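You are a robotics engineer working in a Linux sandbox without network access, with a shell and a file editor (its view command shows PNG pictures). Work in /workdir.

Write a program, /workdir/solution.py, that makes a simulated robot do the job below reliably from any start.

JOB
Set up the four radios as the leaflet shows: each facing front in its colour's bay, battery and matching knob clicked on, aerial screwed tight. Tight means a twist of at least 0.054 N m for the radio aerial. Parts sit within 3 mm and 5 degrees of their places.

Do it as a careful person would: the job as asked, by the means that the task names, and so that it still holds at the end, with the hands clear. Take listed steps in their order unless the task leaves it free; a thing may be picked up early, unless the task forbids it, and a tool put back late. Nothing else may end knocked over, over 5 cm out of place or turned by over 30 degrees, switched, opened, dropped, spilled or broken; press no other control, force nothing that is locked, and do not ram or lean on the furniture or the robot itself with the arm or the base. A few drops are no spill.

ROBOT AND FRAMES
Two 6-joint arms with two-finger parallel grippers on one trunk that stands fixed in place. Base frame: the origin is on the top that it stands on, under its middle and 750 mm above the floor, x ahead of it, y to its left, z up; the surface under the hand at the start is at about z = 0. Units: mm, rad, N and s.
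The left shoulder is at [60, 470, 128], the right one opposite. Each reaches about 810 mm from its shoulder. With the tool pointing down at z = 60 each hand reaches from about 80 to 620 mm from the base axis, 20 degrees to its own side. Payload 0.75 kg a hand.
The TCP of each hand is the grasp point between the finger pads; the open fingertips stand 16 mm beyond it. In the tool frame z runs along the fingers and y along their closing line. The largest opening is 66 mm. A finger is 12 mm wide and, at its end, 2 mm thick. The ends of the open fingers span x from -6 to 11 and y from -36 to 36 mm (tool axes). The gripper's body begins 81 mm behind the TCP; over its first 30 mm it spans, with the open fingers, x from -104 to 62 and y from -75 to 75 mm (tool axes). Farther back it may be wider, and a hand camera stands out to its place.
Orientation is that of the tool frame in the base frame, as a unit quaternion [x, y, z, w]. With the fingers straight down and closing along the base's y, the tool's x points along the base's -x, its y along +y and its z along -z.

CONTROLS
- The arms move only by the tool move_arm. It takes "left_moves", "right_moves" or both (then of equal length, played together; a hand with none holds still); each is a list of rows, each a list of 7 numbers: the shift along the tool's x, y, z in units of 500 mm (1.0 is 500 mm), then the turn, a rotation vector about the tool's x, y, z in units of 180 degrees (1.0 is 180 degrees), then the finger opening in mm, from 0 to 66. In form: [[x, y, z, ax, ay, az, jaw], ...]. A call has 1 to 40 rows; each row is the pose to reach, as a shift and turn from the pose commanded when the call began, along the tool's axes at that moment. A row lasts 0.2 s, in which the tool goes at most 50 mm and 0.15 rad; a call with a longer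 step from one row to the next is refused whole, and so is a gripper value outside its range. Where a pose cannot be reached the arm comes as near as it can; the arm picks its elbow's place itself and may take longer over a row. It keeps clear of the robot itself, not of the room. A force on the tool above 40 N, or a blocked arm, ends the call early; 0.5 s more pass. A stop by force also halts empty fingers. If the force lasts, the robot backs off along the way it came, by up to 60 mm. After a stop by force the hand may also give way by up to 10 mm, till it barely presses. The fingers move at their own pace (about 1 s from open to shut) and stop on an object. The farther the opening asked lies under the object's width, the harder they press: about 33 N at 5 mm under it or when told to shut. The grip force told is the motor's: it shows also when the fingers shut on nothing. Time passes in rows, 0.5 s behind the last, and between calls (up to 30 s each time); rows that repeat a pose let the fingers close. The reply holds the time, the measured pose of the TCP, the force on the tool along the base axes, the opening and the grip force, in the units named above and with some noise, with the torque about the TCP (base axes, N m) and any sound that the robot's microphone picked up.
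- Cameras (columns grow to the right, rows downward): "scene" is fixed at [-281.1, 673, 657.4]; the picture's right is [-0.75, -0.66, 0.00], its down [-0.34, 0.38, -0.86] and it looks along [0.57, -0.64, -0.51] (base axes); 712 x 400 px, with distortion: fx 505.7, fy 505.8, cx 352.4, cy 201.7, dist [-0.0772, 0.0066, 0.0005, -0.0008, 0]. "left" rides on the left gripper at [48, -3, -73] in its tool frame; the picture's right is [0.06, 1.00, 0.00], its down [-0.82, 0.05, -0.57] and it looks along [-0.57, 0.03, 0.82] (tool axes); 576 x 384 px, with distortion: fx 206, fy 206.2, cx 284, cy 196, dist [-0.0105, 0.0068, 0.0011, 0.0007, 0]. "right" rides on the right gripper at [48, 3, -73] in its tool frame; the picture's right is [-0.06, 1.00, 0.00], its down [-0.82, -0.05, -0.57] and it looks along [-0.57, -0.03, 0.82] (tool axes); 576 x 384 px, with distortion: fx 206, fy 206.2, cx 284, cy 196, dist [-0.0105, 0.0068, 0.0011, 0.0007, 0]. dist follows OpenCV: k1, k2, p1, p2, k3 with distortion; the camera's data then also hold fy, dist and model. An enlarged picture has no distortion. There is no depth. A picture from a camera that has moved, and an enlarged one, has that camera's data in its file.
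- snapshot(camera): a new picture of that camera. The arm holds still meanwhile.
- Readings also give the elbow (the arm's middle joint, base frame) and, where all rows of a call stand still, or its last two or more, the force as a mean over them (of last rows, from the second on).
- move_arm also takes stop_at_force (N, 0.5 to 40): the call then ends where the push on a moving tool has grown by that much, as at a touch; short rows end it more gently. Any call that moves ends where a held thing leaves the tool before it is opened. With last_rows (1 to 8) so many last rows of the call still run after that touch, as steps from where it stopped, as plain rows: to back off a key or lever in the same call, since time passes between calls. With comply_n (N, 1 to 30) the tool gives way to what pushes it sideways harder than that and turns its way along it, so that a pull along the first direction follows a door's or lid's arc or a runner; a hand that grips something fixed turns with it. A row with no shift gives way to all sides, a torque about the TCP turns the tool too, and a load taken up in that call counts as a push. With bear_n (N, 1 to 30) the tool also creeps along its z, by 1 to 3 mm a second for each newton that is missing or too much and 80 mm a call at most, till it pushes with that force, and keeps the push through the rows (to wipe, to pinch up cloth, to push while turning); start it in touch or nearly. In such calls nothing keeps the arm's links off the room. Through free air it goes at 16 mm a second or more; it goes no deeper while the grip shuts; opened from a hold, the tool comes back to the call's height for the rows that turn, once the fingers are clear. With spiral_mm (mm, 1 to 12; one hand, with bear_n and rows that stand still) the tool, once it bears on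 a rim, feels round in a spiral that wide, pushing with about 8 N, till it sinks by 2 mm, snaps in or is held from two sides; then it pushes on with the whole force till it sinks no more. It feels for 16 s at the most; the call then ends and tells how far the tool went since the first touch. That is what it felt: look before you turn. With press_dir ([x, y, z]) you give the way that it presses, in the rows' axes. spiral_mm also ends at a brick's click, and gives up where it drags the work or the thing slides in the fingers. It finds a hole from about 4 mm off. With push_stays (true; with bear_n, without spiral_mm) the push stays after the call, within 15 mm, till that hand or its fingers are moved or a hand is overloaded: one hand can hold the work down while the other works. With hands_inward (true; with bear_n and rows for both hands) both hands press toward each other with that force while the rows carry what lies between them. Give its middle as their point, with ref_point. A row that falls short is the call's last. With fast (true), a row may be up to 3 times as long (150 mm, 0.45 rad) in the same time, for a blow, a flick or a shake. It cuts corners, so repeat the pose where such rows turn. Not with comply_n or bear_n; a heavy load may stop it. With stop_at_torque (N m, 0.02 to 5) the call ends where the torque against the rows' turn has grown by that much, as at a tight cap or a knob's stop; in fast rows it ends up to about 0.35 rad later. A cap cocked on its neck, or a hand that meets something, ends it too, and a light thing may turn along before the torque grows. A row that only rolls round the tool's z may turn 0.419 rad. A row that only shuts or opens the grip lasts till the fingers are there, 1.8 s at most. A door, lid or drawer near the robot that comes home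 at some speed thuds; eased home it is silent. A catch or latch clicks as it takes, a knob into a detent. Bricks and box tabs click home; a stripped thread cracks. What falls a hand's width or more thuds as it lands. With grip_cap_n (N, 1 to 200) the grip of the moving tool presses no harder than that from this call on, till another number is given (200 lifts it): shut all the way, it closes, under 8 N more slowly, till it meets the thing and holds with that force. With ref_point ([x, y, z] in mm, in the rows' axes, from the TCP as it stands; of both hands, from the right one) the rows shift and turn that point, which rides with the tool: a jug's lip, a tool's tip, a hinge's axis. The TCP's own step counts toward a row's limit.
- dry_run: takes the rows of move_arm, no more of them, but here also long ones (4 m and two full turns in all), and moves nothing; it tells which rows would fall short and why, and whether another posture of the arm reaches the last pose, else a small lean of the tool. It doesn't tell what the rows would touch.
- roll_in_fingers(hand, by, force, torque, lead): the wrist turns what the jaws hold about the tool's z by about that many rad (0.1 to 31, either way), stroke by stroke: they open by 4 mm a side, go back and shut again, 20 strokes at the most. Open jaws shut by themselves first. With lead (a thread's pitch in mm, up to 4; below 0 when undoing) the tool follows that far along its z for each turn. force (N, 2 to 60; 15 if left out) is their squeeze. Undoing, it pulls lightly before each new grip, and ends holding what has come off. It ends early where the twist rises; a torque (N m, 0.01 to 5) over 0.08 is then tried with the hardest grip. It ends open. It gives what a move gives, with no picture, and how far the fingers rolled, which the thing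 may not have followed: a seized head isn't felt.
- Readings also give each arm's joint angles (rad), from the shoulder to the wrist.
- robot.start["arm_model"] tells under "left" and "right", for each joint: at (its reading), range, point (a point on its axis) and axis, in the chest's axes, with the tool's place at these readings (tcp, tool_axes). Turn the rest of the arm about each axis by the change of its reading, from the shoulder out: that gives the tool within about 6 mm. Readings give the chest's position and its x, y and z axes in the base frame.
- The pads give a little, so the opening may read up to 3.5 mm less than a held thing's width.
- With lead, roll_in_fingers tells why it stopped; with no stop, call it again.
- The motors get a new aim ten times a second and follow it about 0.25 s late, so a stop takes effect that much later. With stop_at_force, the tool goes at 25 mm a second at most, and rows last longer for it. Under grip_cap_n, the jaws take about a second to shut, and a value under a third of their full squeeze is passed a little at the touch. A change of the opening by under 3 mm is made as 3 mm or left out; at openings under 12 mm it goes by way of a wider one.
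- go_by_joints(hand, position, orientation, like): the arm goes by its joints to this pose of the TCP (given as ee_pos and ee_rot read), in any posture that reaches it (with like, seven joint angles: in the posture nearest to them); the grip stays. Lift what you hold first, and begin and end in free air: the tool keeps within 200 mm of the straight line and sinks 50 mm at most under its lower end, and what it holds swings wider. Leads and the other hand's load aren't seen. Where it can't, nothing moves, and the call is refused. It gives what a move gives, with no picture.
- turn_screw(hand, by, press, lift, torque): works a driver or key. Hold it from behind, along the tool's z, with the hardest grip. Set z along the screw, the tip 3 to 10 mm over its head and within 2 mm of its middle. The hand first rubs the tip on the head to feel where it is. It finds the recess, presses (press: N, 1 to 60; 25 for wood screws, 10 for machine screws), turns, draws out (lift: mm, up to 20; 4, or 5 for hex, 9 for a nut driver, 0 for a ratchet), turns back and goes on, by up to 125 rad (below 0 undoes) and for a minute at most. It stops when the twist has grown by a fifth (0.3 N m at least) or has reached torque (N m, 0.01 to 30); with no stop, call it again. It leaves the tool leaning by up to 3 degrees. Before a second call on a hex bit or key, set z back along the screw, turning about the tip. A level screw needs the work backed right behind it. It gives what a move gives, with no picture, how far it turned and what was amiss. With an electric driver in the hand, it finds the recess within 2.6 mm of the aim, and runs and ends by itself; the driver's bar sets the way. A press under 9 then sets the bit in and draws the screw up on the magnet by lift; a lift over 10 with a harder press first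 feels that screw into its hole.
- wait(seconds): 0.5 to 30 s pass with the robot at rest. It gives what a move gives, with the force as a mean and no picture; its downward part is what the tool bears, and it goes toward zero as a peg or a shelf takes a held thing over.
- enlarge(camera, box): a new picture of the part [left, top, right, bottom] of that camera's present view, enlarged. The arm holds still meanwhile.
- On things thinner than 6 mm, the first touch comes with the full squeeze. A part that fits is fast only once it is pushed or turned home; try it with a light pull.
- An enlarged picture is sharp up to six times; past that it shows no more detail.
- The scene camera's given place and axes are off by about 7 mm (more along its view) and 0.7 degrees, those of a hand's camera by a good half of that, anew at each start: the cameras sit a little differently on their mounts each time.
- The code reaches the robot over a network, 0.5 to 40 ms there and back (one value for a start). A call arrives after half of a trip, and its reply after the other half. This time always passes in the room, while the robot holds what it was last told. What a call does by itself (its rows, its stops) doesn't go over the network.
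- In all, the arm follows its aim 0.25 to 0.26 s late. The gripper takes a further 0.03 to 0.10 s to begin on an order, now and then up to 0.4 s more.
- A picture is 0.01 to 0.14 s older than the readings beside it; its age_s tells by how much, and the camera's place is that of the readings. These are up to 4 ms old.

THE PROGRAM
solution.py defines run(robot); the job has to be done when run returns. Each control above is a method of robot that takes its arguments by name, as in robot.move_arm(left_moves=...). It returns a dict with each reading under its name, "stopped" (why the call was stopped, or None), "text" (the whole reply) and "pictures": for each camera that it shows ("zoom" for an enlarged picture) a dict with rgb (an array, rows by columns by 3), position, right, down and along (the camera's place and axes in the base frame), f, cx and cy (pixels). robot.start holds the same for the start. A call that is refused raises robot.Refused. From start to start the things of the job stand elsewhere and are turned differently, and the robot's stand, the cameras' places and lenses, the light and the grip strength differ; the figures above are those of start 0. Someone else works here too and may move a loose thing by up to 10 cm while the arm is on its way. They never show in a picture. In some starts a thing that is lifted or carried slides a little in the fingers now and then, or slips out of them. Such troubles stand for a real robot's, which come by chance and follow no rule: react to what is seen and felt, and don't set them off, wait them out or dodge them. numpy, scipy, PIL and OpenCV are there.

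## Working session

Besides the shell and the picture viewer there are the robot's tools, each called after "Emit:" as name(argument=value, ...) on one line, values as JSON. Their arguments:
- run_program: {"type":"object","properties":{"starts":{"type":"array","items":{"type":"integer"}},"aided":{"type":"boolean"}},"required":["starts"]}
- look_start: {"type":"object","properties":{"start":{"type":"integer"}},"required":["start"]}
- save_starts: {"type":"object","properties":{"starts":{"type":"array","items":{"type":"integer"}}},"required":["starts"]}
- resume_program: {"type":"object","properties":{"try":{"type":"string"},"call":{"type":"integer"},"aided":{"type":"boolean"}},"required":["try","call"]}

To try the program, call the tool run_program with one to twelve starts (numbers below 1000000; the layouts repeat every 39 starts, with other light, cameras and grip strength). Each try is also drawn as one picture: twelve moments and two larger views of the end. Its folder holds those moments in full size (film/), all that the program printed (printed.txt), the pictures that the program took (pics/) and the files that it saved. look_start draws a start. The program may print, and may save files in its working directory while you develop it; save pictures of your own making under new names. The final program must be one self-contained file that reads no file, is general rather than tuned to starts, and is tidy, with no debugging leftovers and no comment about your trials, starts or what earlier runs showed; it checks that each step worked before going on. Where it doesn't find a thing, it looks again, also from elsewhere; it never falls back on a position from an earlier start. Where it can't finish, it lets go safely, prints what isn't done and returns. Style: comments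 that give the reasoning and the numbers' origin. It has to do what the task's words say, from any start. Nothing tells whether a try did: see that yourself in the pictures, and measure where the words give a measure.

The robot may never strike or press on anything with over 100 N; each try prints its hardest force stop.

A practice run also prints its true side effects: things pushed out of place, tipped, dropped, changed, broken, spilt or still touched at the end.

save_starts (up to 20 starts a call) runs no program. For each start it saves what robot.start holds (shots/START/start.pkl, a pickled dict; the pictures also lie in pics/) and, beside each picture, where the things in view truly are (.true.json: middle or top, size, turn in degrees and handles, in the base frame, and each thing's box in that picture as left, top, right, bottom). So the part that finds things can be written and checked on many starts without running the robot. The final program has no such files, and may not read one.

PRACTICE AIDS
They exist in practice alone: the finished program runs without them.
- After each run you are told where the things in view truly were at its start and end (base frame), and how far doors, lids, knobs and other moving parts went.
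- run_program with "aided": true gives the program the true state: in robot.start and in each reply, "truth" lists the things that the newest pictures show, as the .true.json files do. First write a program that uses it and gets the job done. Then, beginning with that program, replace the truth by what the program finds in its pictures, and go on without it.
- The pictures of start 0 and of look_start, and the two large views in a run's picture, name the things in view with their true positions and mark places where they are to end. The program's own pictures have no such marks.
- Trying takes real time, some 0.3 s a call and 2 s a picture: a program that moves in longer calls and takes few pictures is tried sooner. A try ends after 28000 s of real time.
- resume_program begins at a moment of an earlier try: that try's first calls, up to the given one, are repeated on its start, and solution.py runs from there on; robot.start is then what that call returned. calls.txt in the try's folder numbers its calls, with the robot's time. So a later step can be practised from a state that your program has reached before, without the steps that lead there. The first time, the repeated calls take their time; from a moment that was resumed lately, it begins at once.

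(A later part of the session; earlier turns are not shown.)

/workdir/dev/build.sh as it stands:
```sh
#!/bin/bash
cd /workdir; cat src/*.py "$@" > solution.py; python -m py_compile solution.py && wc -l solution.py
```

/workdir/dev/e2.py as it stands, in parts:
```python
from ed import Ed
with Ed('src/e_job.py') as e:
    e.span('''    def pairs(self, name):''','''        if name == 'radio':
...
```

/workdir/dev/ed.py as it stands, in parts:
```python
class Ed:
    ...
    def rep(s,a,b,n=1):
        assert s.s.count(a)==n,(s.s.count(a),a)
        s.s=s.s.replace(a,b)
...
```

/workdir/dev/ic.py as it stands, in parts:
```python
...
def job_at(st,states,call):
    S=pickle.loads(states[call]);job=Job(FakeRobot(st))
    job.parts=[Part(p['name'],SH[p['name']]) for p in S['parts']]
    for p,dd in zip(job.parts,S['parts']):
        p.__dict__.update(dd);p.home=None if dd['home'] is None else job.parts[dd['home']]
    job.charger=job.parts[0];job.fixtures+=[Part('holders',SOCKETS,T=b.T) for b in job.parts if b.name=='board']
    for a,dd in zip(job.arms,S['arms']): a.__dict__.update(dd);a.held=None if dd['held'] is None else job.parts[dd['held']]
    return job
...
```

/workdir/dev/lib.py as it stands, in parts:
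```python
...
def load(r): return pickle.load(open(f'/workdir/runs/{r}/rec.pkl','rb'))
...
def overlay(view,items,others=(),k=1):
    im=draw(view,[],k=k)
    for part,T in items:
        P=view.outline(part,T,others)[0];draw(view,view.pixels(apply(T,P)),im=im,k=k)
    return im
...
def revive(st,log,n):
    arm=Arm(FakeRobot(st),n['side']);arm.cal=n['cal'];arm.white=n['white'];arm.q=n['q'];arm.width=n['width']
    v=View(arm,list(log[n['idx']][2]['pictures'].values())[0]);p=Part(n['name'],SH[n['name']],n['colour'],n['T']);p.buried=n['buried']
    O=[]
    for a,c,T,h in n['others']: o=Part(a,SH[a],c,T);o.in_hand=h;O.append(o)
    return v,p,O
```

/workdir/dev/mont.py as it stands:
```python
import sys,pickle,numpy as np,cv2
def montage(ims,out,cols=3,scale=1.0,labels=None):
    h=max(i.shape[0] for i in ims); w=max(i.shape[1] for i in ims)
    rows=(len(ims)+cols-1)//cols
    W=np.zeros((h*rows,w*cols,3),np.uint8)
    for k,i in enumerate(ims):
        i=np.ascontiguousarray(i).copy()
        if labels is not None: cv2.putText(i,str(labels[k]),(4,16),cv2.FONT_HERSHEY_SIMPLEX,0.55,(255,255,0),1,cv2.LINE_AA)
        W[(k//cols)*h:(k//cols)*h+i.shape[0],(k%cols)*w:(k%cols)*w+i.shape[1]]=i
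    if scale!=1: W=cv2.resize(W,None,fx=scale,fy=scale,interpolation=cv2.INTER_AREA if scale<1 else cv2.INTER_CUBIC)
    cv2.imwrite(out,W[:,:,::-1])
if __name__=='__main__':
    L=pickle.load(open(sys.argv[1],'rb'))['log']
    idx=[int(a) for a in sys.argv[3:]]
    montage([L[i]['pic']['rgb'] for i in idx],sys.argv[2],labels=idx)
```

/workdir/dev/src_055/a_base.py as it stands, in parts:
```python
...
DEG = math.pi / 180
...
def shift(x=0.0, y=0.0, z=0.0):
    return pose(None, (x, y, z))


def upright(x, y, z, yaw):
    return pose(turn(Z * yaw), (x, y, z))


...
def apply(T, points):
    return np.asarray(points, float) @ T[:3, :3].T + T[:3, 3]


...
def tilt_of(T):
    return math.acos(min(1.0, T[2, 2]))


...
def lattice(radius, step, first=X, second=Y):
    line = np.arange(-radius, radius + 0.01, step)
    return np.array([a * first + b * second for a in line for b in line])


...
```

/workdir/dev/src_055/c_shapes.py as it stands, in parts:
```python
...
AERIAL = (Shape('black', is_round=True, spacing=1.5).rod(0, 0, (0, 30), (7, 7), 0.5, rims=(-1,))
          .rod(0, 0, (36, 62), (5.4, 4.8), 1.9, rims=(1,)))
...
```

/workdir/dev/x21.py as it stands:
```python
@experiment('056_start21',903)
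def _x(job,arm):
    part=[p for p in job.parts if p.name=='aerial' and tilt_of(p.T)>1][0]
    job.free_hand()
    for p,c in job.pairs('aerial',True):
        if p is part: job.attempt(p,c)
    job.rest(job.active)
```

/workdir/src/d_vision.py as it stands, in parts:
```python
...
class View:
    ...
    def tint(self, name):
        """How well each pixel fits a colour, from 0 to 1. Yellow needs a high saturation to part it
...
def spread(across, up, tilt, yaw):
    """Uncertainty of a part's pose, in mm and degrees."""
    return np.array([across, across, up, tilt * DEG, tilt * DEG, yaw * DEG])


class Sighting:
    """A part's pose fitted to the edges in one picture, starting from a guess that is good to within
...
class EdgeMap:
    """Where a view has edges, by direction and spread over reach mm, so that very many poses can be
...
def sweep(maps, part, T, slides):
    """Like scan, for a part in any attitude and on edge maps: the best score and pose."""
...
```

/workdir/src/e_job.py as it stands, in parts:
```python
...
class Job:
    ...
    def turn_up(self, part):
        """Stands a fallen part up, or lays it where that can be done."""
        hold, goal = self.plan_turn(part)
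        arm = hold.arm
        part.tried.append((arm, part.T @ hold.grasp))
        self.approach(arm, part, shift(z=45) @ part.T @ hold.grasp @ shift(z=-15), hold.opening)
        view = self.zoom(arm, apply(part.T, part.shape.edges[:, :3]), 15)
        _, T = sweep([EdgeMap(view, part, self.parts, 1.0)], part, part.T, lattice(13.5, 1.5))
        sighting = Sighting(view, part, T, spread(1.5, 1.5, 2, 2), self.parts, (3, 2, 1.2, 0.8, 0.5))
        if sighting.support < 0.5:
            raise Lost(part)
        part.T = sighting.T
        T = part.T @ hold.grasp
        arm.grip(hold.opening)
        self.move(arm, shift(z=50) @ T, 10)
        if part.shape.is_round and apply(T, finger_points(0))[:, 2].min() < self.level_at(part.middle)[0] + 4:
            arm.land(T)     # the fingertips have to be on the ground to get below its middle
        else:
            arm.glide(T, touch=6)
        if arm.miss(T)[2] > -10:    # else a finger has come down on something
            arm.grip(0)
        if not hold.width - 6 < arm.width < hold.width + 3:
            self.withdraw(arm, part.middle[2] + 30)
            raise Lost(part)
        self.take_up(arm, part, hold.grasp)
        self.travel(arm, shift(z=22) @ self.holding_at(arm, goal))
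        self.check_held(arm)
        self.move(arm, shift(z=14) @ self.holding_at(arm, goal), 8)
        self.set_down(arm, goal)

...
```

```bash
cd /workdir/dev; python - <<'E'
from lib import *
st,log,notes=load('059_start21')
last=None
for i,(n,k,r) in enumerate(log):
    if i<903: continue
    t=[t for t in r.get('truth') or [] if 'aerial' in t['name'] and t['centre'][1]>350]
    if n!='dry_run' and i<975: print(i,n,r.get('time_s'),r.get('left_ee_pos'),r.get('left_wrist_force'),[(x['centre'],x.get('tilt'),x.get('yaw')) for x in t])
v,p,O=revive(st,log,notes[0])
montage([overlay(v,[(p,notes[0]['guess'])],O),overlay(v,[(p,p.T)],O)],'/workdir/pics/a.png',cols=2)
E
```

```text
903 move_arm 1219.1 [186.1, 505.7, 213.2] [2.0, 1.1, -1.4] [([186.0, 451.0, 13.0], 107, 127.0)]
904 move_arm 1221.1 [187.3, 507.2, 261.1] [-2.0, -1.0, -1.3] [([185.0, 452.0, 13.0], 107, 126.0)]
905 move_arm 1222.0 [187.4, 506.9, 261.6] [-1.4, -1.6, -2.6] [([185.0, 452.0, 13.0], 107, 126.0)]
932 move_arm 1234.0 [214.6, 475.8, 204.6] [-0.1, 1.0, 0.7] [([184.0, 454.0, 12.0], 105, 122.0)]
933 move_arm 1236.1 [215.1, 479.8, 88.1] [-0.1, 0.1, 1.9] [([184.0, 454.0, 12.0], 105, 121.0)]
934 enlarge None None None [([184.0, 454.0, 12.0], 105, 121.0)]
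935 move_arm 1237.3 [215.2, 479.6, 87.6] [-0.1, 0.2, 1.3] [([184.0, 454.0, 12.0], 105, 121.0)]
936 move_arm 1239.3 [216.1, 478.8, 139.3] [-0.1, 1.2, -1.6] [([183.0, 455.0, 12.0], 104, 113.0)]
937 move_arm 1240.2 [216.3, 478.8, 139.6] [0.1, 0.6, -2.0] [([183.0, 455.0, 12.0], 104, 113.0)]
939 move_arm 1241.8 [217.4, 477.8, 204.9] [0.1, -0.2, -1.4] [([183.0, 455.0, 12.0], 104, 113.0)]
940 move_arm 1244.3 [204.5, 457.9, 264.9] [1.4, -0.3, -0.5] [([183.0, 455.0, 12.0], 104, 110.0)]
941 snapshot None None None [([183.0, 455.0, 12.0], 104, 110.0)]
943 move_arm 1248.6 [191.6, 439.1, 261.2] [1.4, 0.4, 0.8] [([183.0, 455.0, 12.0], 104, 106.0)]
944 snapshot None None None [([183.0, 455.0, 12.0], 104, 106.0)]
946 move_arm 1251.7 [177.1, 444.4, 262.7] [1.6, -1.5, 1.5] [([183.0, 455.0, 12.0], 104, 104.0)]
947 snapshot None None None [([183.0, 455.0, 12.0], 104, 104.0)]
955 move_arm 1263.3 [164.5, 469.7, 208.7] [1.2, -0.5, 1.9] [([182.0, 457.0, 11.0], 103, 52.0)]
956 move_arm 1264.4 [165.1, 468.4, 170.1] [1.9, -1.0, 1.2] [([181.0, 457.0, 11.0], 102, 11.0)]
957 enlarge None None None [([181.0, 457.0, 11.0], 102, 11.0)]
959 move_arm 1265.7 [165.5, 467.5, 209.2] [-1.7, 0.2, -1.7] [([181.0, 457.0, 11.0], 102, 9.0)]
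960 move_arm 1271.3 [191.9, 479.1, 208.7] [-1.9, -0.5, -2.6] [([181.0, 457.0, 11.0], 102, 1.0)]
961 move_arm 1272.4 [189.2, 478.8, 168.5] [2.8, 1.5, 1.1] [([181.0, 458.0, 11.0], 102, 0.0)]
962 enlarge None None None [([181.0, 458.0, 11.0], 102, -1.0)]
964 move_arm 1273.7 [189.4, 477.8, 207.1] [0.7, 0.4, -1.2] [([181.0, 458.0, 11.0], 102, -1.0)]
965 move_arm 1275.9 [202.0, 469.3, 208.3] [-1.7, 1.1, -1.3] [([180.0, 458.0, 11.0], 101, -9.0)]
966 move_arm 1277.0 [199.5, 470.1, 170.2] [-0.6, -0.4, 1.1] [([180.0, 458.0, 11.0], 101, -9.0)]
967 enlarge None None None [([180.0, 458.0, 11.0], 101, -9.0)]
```

View /workdir/pics/a.png

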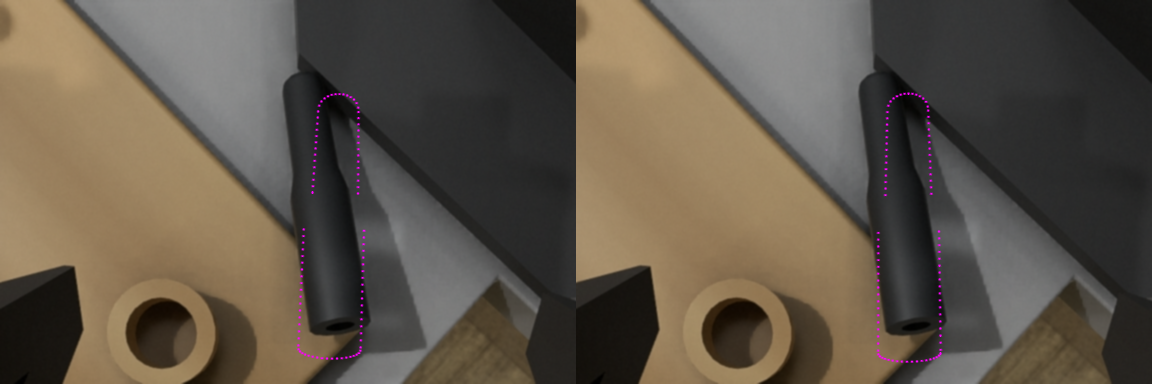

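```bash
cd /workdir/dev; cat > t60.py <<'E'
from ic import *
st,log,notes=load('059_start21');states=pickle.load(open('/workdir/runs/059_start21/states.pkl','rb'))[1]
job=job_at(st,states,934);v,p,O=revive(st,log,notes[0])
part=[p for p in job.parts if p.name=='aerial' and tilt_of(p.T)>1][0]
E_=[EdgeMap(v,part,job.parts,1.0)];ims=[]
for yaw in (0,-6,6,-12,12):
    T=shift(*part.middle)@upright(0,0,0,yaw*DEG)@shift(*-part.middle)@part.T
    sc,T=sweep(E_,part,T,lattice(13.5,1.5))
    s=Sighting(v,part,T,spread(1.5,1.5,2,2),job.parts,(3,2,1.2,.8,.5));print(yaw,'%.2f %.2f'%(sc,s.support),apply(s.T,AERIAL.middle),tilt_of(s.T)/DEG)
    ims.append(overlay(v,[(part,s.T)],job.parts))
ims.append((np.dstack([v.tint('black')]*3)*255).astype(np.uint8))
montage(ims,'/workdir/pics/a.png',cols=3,scale=0.8)
E
python t60.py
```

```text
0 0.23 0.20 [183.15 462.15  15.72] 104.47524303133723
-6 0.10 0.21 [178.39 458.5   14.73] 105.26068768202126
6 0.32 0.88 [180.58 456.1   14.09] 105.50071009377251
-12 0.08 0.14 [185.5  460.73  14.19] 105.82959127288085
12 0.48 0.89 [180.55 456.11  13.82] 105.21805892785324
```

View /workdir/pics/a.png

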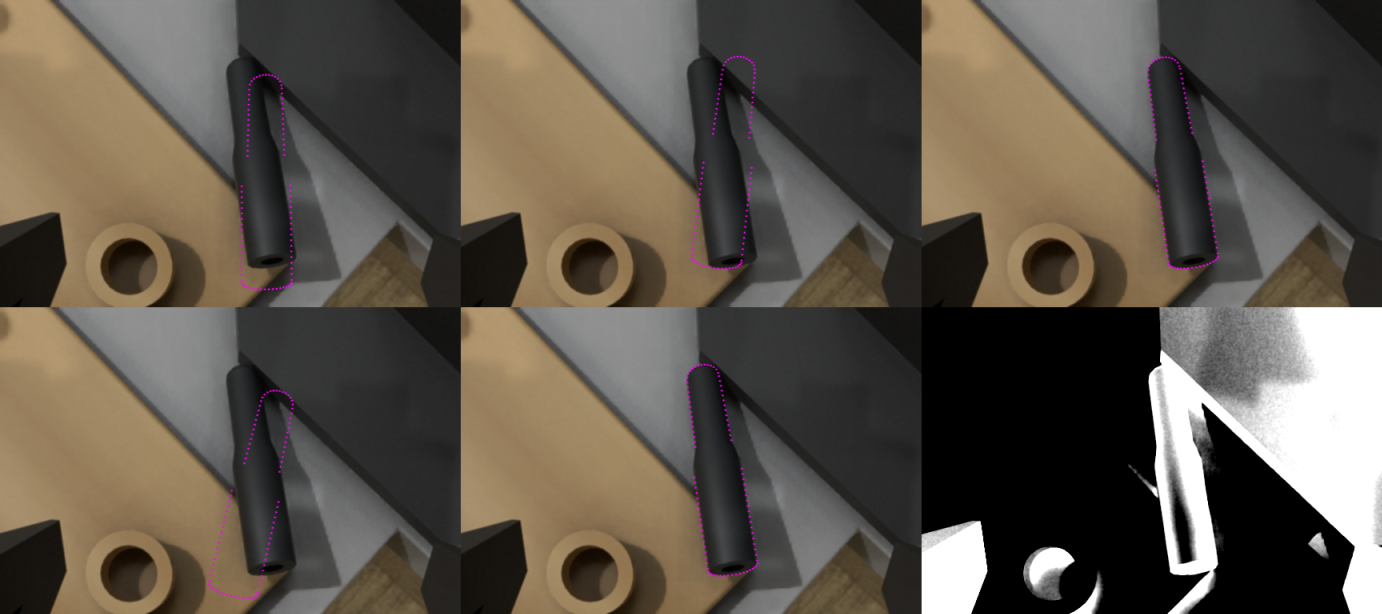

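```bash
cd /workdir/dev; python - <<'E'
from ed import Ed
with Ed('src/e_job.py') as e:
    e.rep("""        _, T = sweep([EdgeMap(view, part, self.parts, 1.0)], part, part.T, lattice(13.5, 1.5))
""","""        # It may have rolled on a little since it was found.
        maps, about = [EdgeMap(view, part, self.parts, 1.0)], shift(*-part.middle) @ part.T
        _, T = max((sweep(maps, part, upright(*part.middle, yaw * DEG) @ about, lattice(13.5, 1.5))
                    for yaw in (0, -6, 6, -12, 12)), key=lambda hit: hit[0])
""")
E
./build.sh dev/hook.py dev/x21.py
```

```text
2282 solution.py
```

Emit:
resume_program(try="056_start21", call=903, aided=true)

```text
start 21: the program ran to its end; ended at 1567 s after 290 calls; force stops 0; side effects: none; picture: runs/060_start21/film.png
truly, at the start (base frame, mm): radio charger middle [227.0, 46.0, 17.0], turned 97.0 degrees; red crew radio middle [360.0, -312.0, 63.0], turned -176.0 degrees; yellow crew radio middle [365.0, 390.0, 63.0], turned -135.0 degrees; green crew radio middle [367.0, -202.0, 63.0], turned -90.0 degrees; blue crew radio middle [367.0, 292.0, 63.0], turned -93.0 degrees; radio battery middle [297.0, -322.0, 55.0], turned -90.0 degrees; red channel knob middle [228.0, 392.0, 18.0], turned -93.0 degrees; radio aerial middle [223.0, -294.0, 40.0], turned -90.0 degrees; radio battery middle [303.0, 416.0, 55.0], turned -93.0 degrees; yellow channel knob middle [212.0, 258.0, 18.0], turned -10.0 degrees; radio aerial middle [231.0, 448.0, 40.0], turned -93.0 degrees; radio battery middle [297.0, -202.0, 55.0], turned -90.0 degrees; green channel knob middle [223.0, -350.0, 18.0], turned -90.0 degrees; radio aerial middle [223.0, -174.0, 40.0], turned -90.0 degrees; radio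 battery middle [296.0, 296.0, 55.0], turned -93.0 degrees; blue channel knob middle [216.0, -214.0, 18.0], turned 166.0 degrees
truly, at the end (base frame, mm): radio charger middle [227.0, 46.0, 17.0], turned 97.0 degrees; red crew radio middle [227.0, -72.0, 66.0], turned 98.0 degrees; yellow crew radio middle [218.0, 5.0, 66.0], turned 98.0 degrees; green crew radio middle [209.0, 83.0, 66.0], turned 98.0 degrees; blue crew radio middle [200.0, 160.0, 66.0], turned 97.0 degrees; radio battery middle [207.0, 4.0, 64.0], turned 97.0 degrees; red channel knob middle [234.0, -57.0, 119.0], turned 114.0 degrees; radio aerial middle [229.0, -6.0, 141.0], turned 59.0 degrees; radio battery middle [197.0, 81.0, 64.0], turned 98.0 degrees; yellow channel knob middle [225.0, 20.0, 119.0], turned -122.0 degrees; radio aerial middle [219.0, 72.0, 141.0], turned -78.0 degrees; radio battery middle [216.0, -73.0, 64.0], turned 98.0 degrees; green channel knob middle [216.0, 98.0, 119.0], turned -142.0 degrees; radio aerial middle [238.0, -83.0, 141.0], turned 29.0 degrees; radio battery middle [188.0, 159.0, 64.0], turned 97.0 degrees; blue channel knob middle [207.0, 175.0, 119.0], turned 97.0 degrees
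```

```bash
cd /workdir; grep -c "not allowed" runs/060_start21/log.txt; grep -v "not allowed" runs/060_start21/log.txt | cut -c1-190 | head -60
```

```text
27
[906] install aerial green radio
[932]   TURN aerial left merit 1.5 open 28 pick z [-3.9 -3.1 -8.7] x up 0.50 goal [ 69.8 262.2   6.7] tilt 90 z [ 6.9 -1.7 -7. ]
[935]     sight 0 aerial  sup 0.91 n 95 d [-4.4 10.  -1.7  9.4  3.  -3.2]
[954]     glide [-0.5 -0.5 -0.3] [ 0.2  0.1 -0.5] [0.1 0.5 1. ]
[957]     sight 1 aerial held sup 0.99 n 72 d [ 0.   0.1 -0.7  0.1  1.   0. ]
[961]     sight 2 aerial held sup 1.00 n 72 d [-0.2  0.   0.   0.3 -0.4  0. ]
[969]      landed [-0.5 -0.4 -1.5] [ 0.4  0.3 -0.3] F [-0.5  1.6  6.7]
[988]   TURN aerial left merit 14.9 open 28 pick z [ 6.3 -1.5 -7.7] x up 0.64 goal [347.2 180.2   6.7] tilt 90 z [-1.5 -6.3 -7.7]
[992]     sight 3 aerial  sup 1.00 n 95 d [-0.5  0.8 -0.3 -0.3  0.8  0. ]
[1016]      landed [-0.4  0.1 -0.5] [-0.1 -0.4 -0.2] F [-5.5  3.5 15.5]
[1019]     sight 4 aerial held sup 1.00 n 57 d [0.8 0.4 0.9 0.  1.  0. ]
[1024]     sight 5 aerial held sup 1.00 n 57 d [-0.4 -0.1 -0.1  0.3 -1.3  0. ]
[1033]      landed [-1.1  0.9 -0.7] [ 0.8  0.1 -0.4] F [0.1 1.  6.3]
[1040]   TURN aerial right merit 13.6 open 28 pick z [ 1.5  6.3 -7.7] x up -0.64 goal [ 100. -195.    0.] tilt 0 z [ 7.5 -1.8 -6.4]
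[1043]     sight 6 aerial  sup 1.00 n 74 d [-1.9  0.3  2.6  0.9 -0.6 -0. ]
[1068]      landed [-0.9  0.4  1.3] [-0.1  0.1 -0.1] F [-1.5 -3.9  7.7]
[1071]     sight 7 aerial held sup 1.00 n 57 d [-0.6 -0.4 -0.2 -0.7  2.1  0. ]
[1075]     sight 8 aerial held sup 1.00 n 57 d [ 0.  -0.1  0.1 -0.1 -0.1  0. ]
[1083]      landed [-0.9 -1.4 -3.1] [-0.1  0.3 -0.2] F [-1.7  0.5  8.8]
[1093]     sight 9 aerial  sup 0.96 n 94 d [-3.2  0.5  0.8  0.2 -0.1  0. ]
[1101]     glide [0.3 1.2 0.3] [ 0.4 -0.6 -0.3] [-0.3  0.4  1.9]
[1104]     sight 10 aerial held sup 1.00 n 56 d [-0.3  0.   2.4 -1.1 -0.2  0. ]
[1104]   picked True right aerial w 12.7 [-0.4 -0.2 32.6]
[1108]     sight 11 aerial held sup 1.00 n 56 d [-0.   0.   0.2 -0.1 -0.1 -0. ]
[1118]      landed [ 0.1  0.3 -3.1] [-0.1 -0.9 -0.4] F [-1.2 -1.   8.7]
[1130]     sight 12 aerial  sup 0.99 n 94 d [-2.4 -1.7  0.1 -0.  -0.2  0. ]
[1137]     glide [0.1 0.3 0.4] [0.  0.2 0.1] [-0.5  0.6  0.5]
[1140]     sight 13 aerial held sup 0.99 n 68 d [ 1.1  1.  -0.2 -0.1 -0.   0. ]
[1140]   picked True left aerial w 12.4 [ 3.   0.  35.2]
[1144]     sight 14 aerial held sup 0.99 n 68 d [ 0.1  0.1  0.   0.  -0.   0. ]
[1145]     sight 15 green radio  sup 0.84 n 135 d [ 0.5 -0.4 -0.7  0.1 -0.  -1.1]
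[1145]    rel [ 0.8  0.8 28.5 -0.1  0.1]
[1149]     glide [ 0.4 -0.6  0.5] [-0.3  0.3  0.2] [-0.6 -0.6  1.1]
[1150]     sight 16 aerial held sup 0.99 n 68 d [0. 0. 0. 0. 0. 0.]
[1151]     sight 17 green radio  sup 0.87 n 119 d [-0.1  0.3  0.2  0.  -0.  -0.4]
[1151]    rel [ 0.9 -0.2 14.9  0.1 -0.5]
[1154]     glide [-1.3  0.4 -6.6] [-0.2  0.4 -0.1] [1.  0.1 6.4]
[1155]   !! move_arm ['the left tool went since the first touch: [1.3, 1.2, -4.4]']
[1155]      press 6 {'spiral_mm': 2} tip [216.3  71.2 114.3] F [-1.8  4.2  0.1] w 12.4 t 1505.0
[1156]     sight 18 aerial held sup 0.91 n 67 d [-0.2 -0.1  0.7 -0.3  0.3  0. ]
[1157]     sight 19 green radio  sup 0.83 n 108 d [ 0.5  0.2  0.2  0.1 -0.3 -0.4]
[1157]    rel [ 1.  -2.6  4.   0.4  0. ]
[1158]      roll 1.06 -> 1.05 F [-1.6  4.2  0.1] Tq 0.0 w 12.4 g 32.7
[1161]     sight 20 aerial  sup 0.97 n 94 d [ 3.1 -1.1  2.8 -0.   0.2 -0. ]
[1165]      centred [ 1.2 -0.1 19. ]
[1167]      roll 5.7 -> 5.69 F [ 0.3 -2.   0.7] Tq -0.01 w 12.7 g 33.1
[1170]     sight 21 aerial  sup 0.73 n 93 d [-0.6  0.1 -0.3  0.2  0.  -0. ]
[1172]      centred [ 1.1  0.4 17.4]
[1174]      roll 5.7 -> 5.68 F [-0.6  2.7 -0.2] Tq 0.02 w 12.7 g 33.3
[1177]     sight 22 aerial  sup 0.86 n 94 d [-0.4  0.8 -1.1 -0.1 -0.1  0. ]
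[1177]      centred [ 0.9  0.8 16.8]
[1179]      roll 5.71 -> 5.7 F [0.  0.1 2.3] Tq 0.02 w 12.7 g 33.0
[1182]     sight 23 aerial  sup 0.87 n 94 d [-0.1 -0.1 -0.7 -0.  -0.   0. ]
[1182]      centred [ 1.3  0.2 16.2]
[1184]   !! move_arm ['stopped in row 5 (left hand): the torque grew by the amount asked; the commanded pose is now the measured one']
[1184]      roll 5.72 -> 0.58 F [ 0.5  0.8 -0.8] Tq -0.09 w 12.7 g 32.4
[1186]     sight 24 aerial  sup 0.79 n 94 d [ 0.5 -1.1 -0.4  0.1 -0.  -0. ]
[1186]      centred [ 0.6  0.4 16.3]
[1188]   !! move_arm ['stopped in row 3 (left hand): the torque grew by the amount asked; the commanded pose is now the measured one']
[1188]      roll 5.14 -> 0.08 F [ 1.   0.4 -0.3] Tq -0.12 w 12.7 g 32.8
```

```bash
cd /workdir/dev; ./build.sh dev/hook.py; ls ../runs | sed 's/.*_start//' | sort -n | uniq | tr '\n' ' '
```

```text
2275 solution.py
0 1 2 3 4 5 6 7 8 9 10 11 12 13 14 15 16 17 18 19 20 21 22 23 24 25 26 27 28 29 39 40 41 42 43 44 45 46 47 48 49 50 51 52 53 54 55 56 57 58 78 79 80 81 82 83 84 85 86 87 88 89 90 91 92 93 94 95 96 97 117 118 119 120 121 122 123 124 125 126 127 128 129 130 131 132 133 134 135 136 156 157 158 159 160 161 162 163 164 165 166 167 168 169 170 171 172 173 174 175 195 196 
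```

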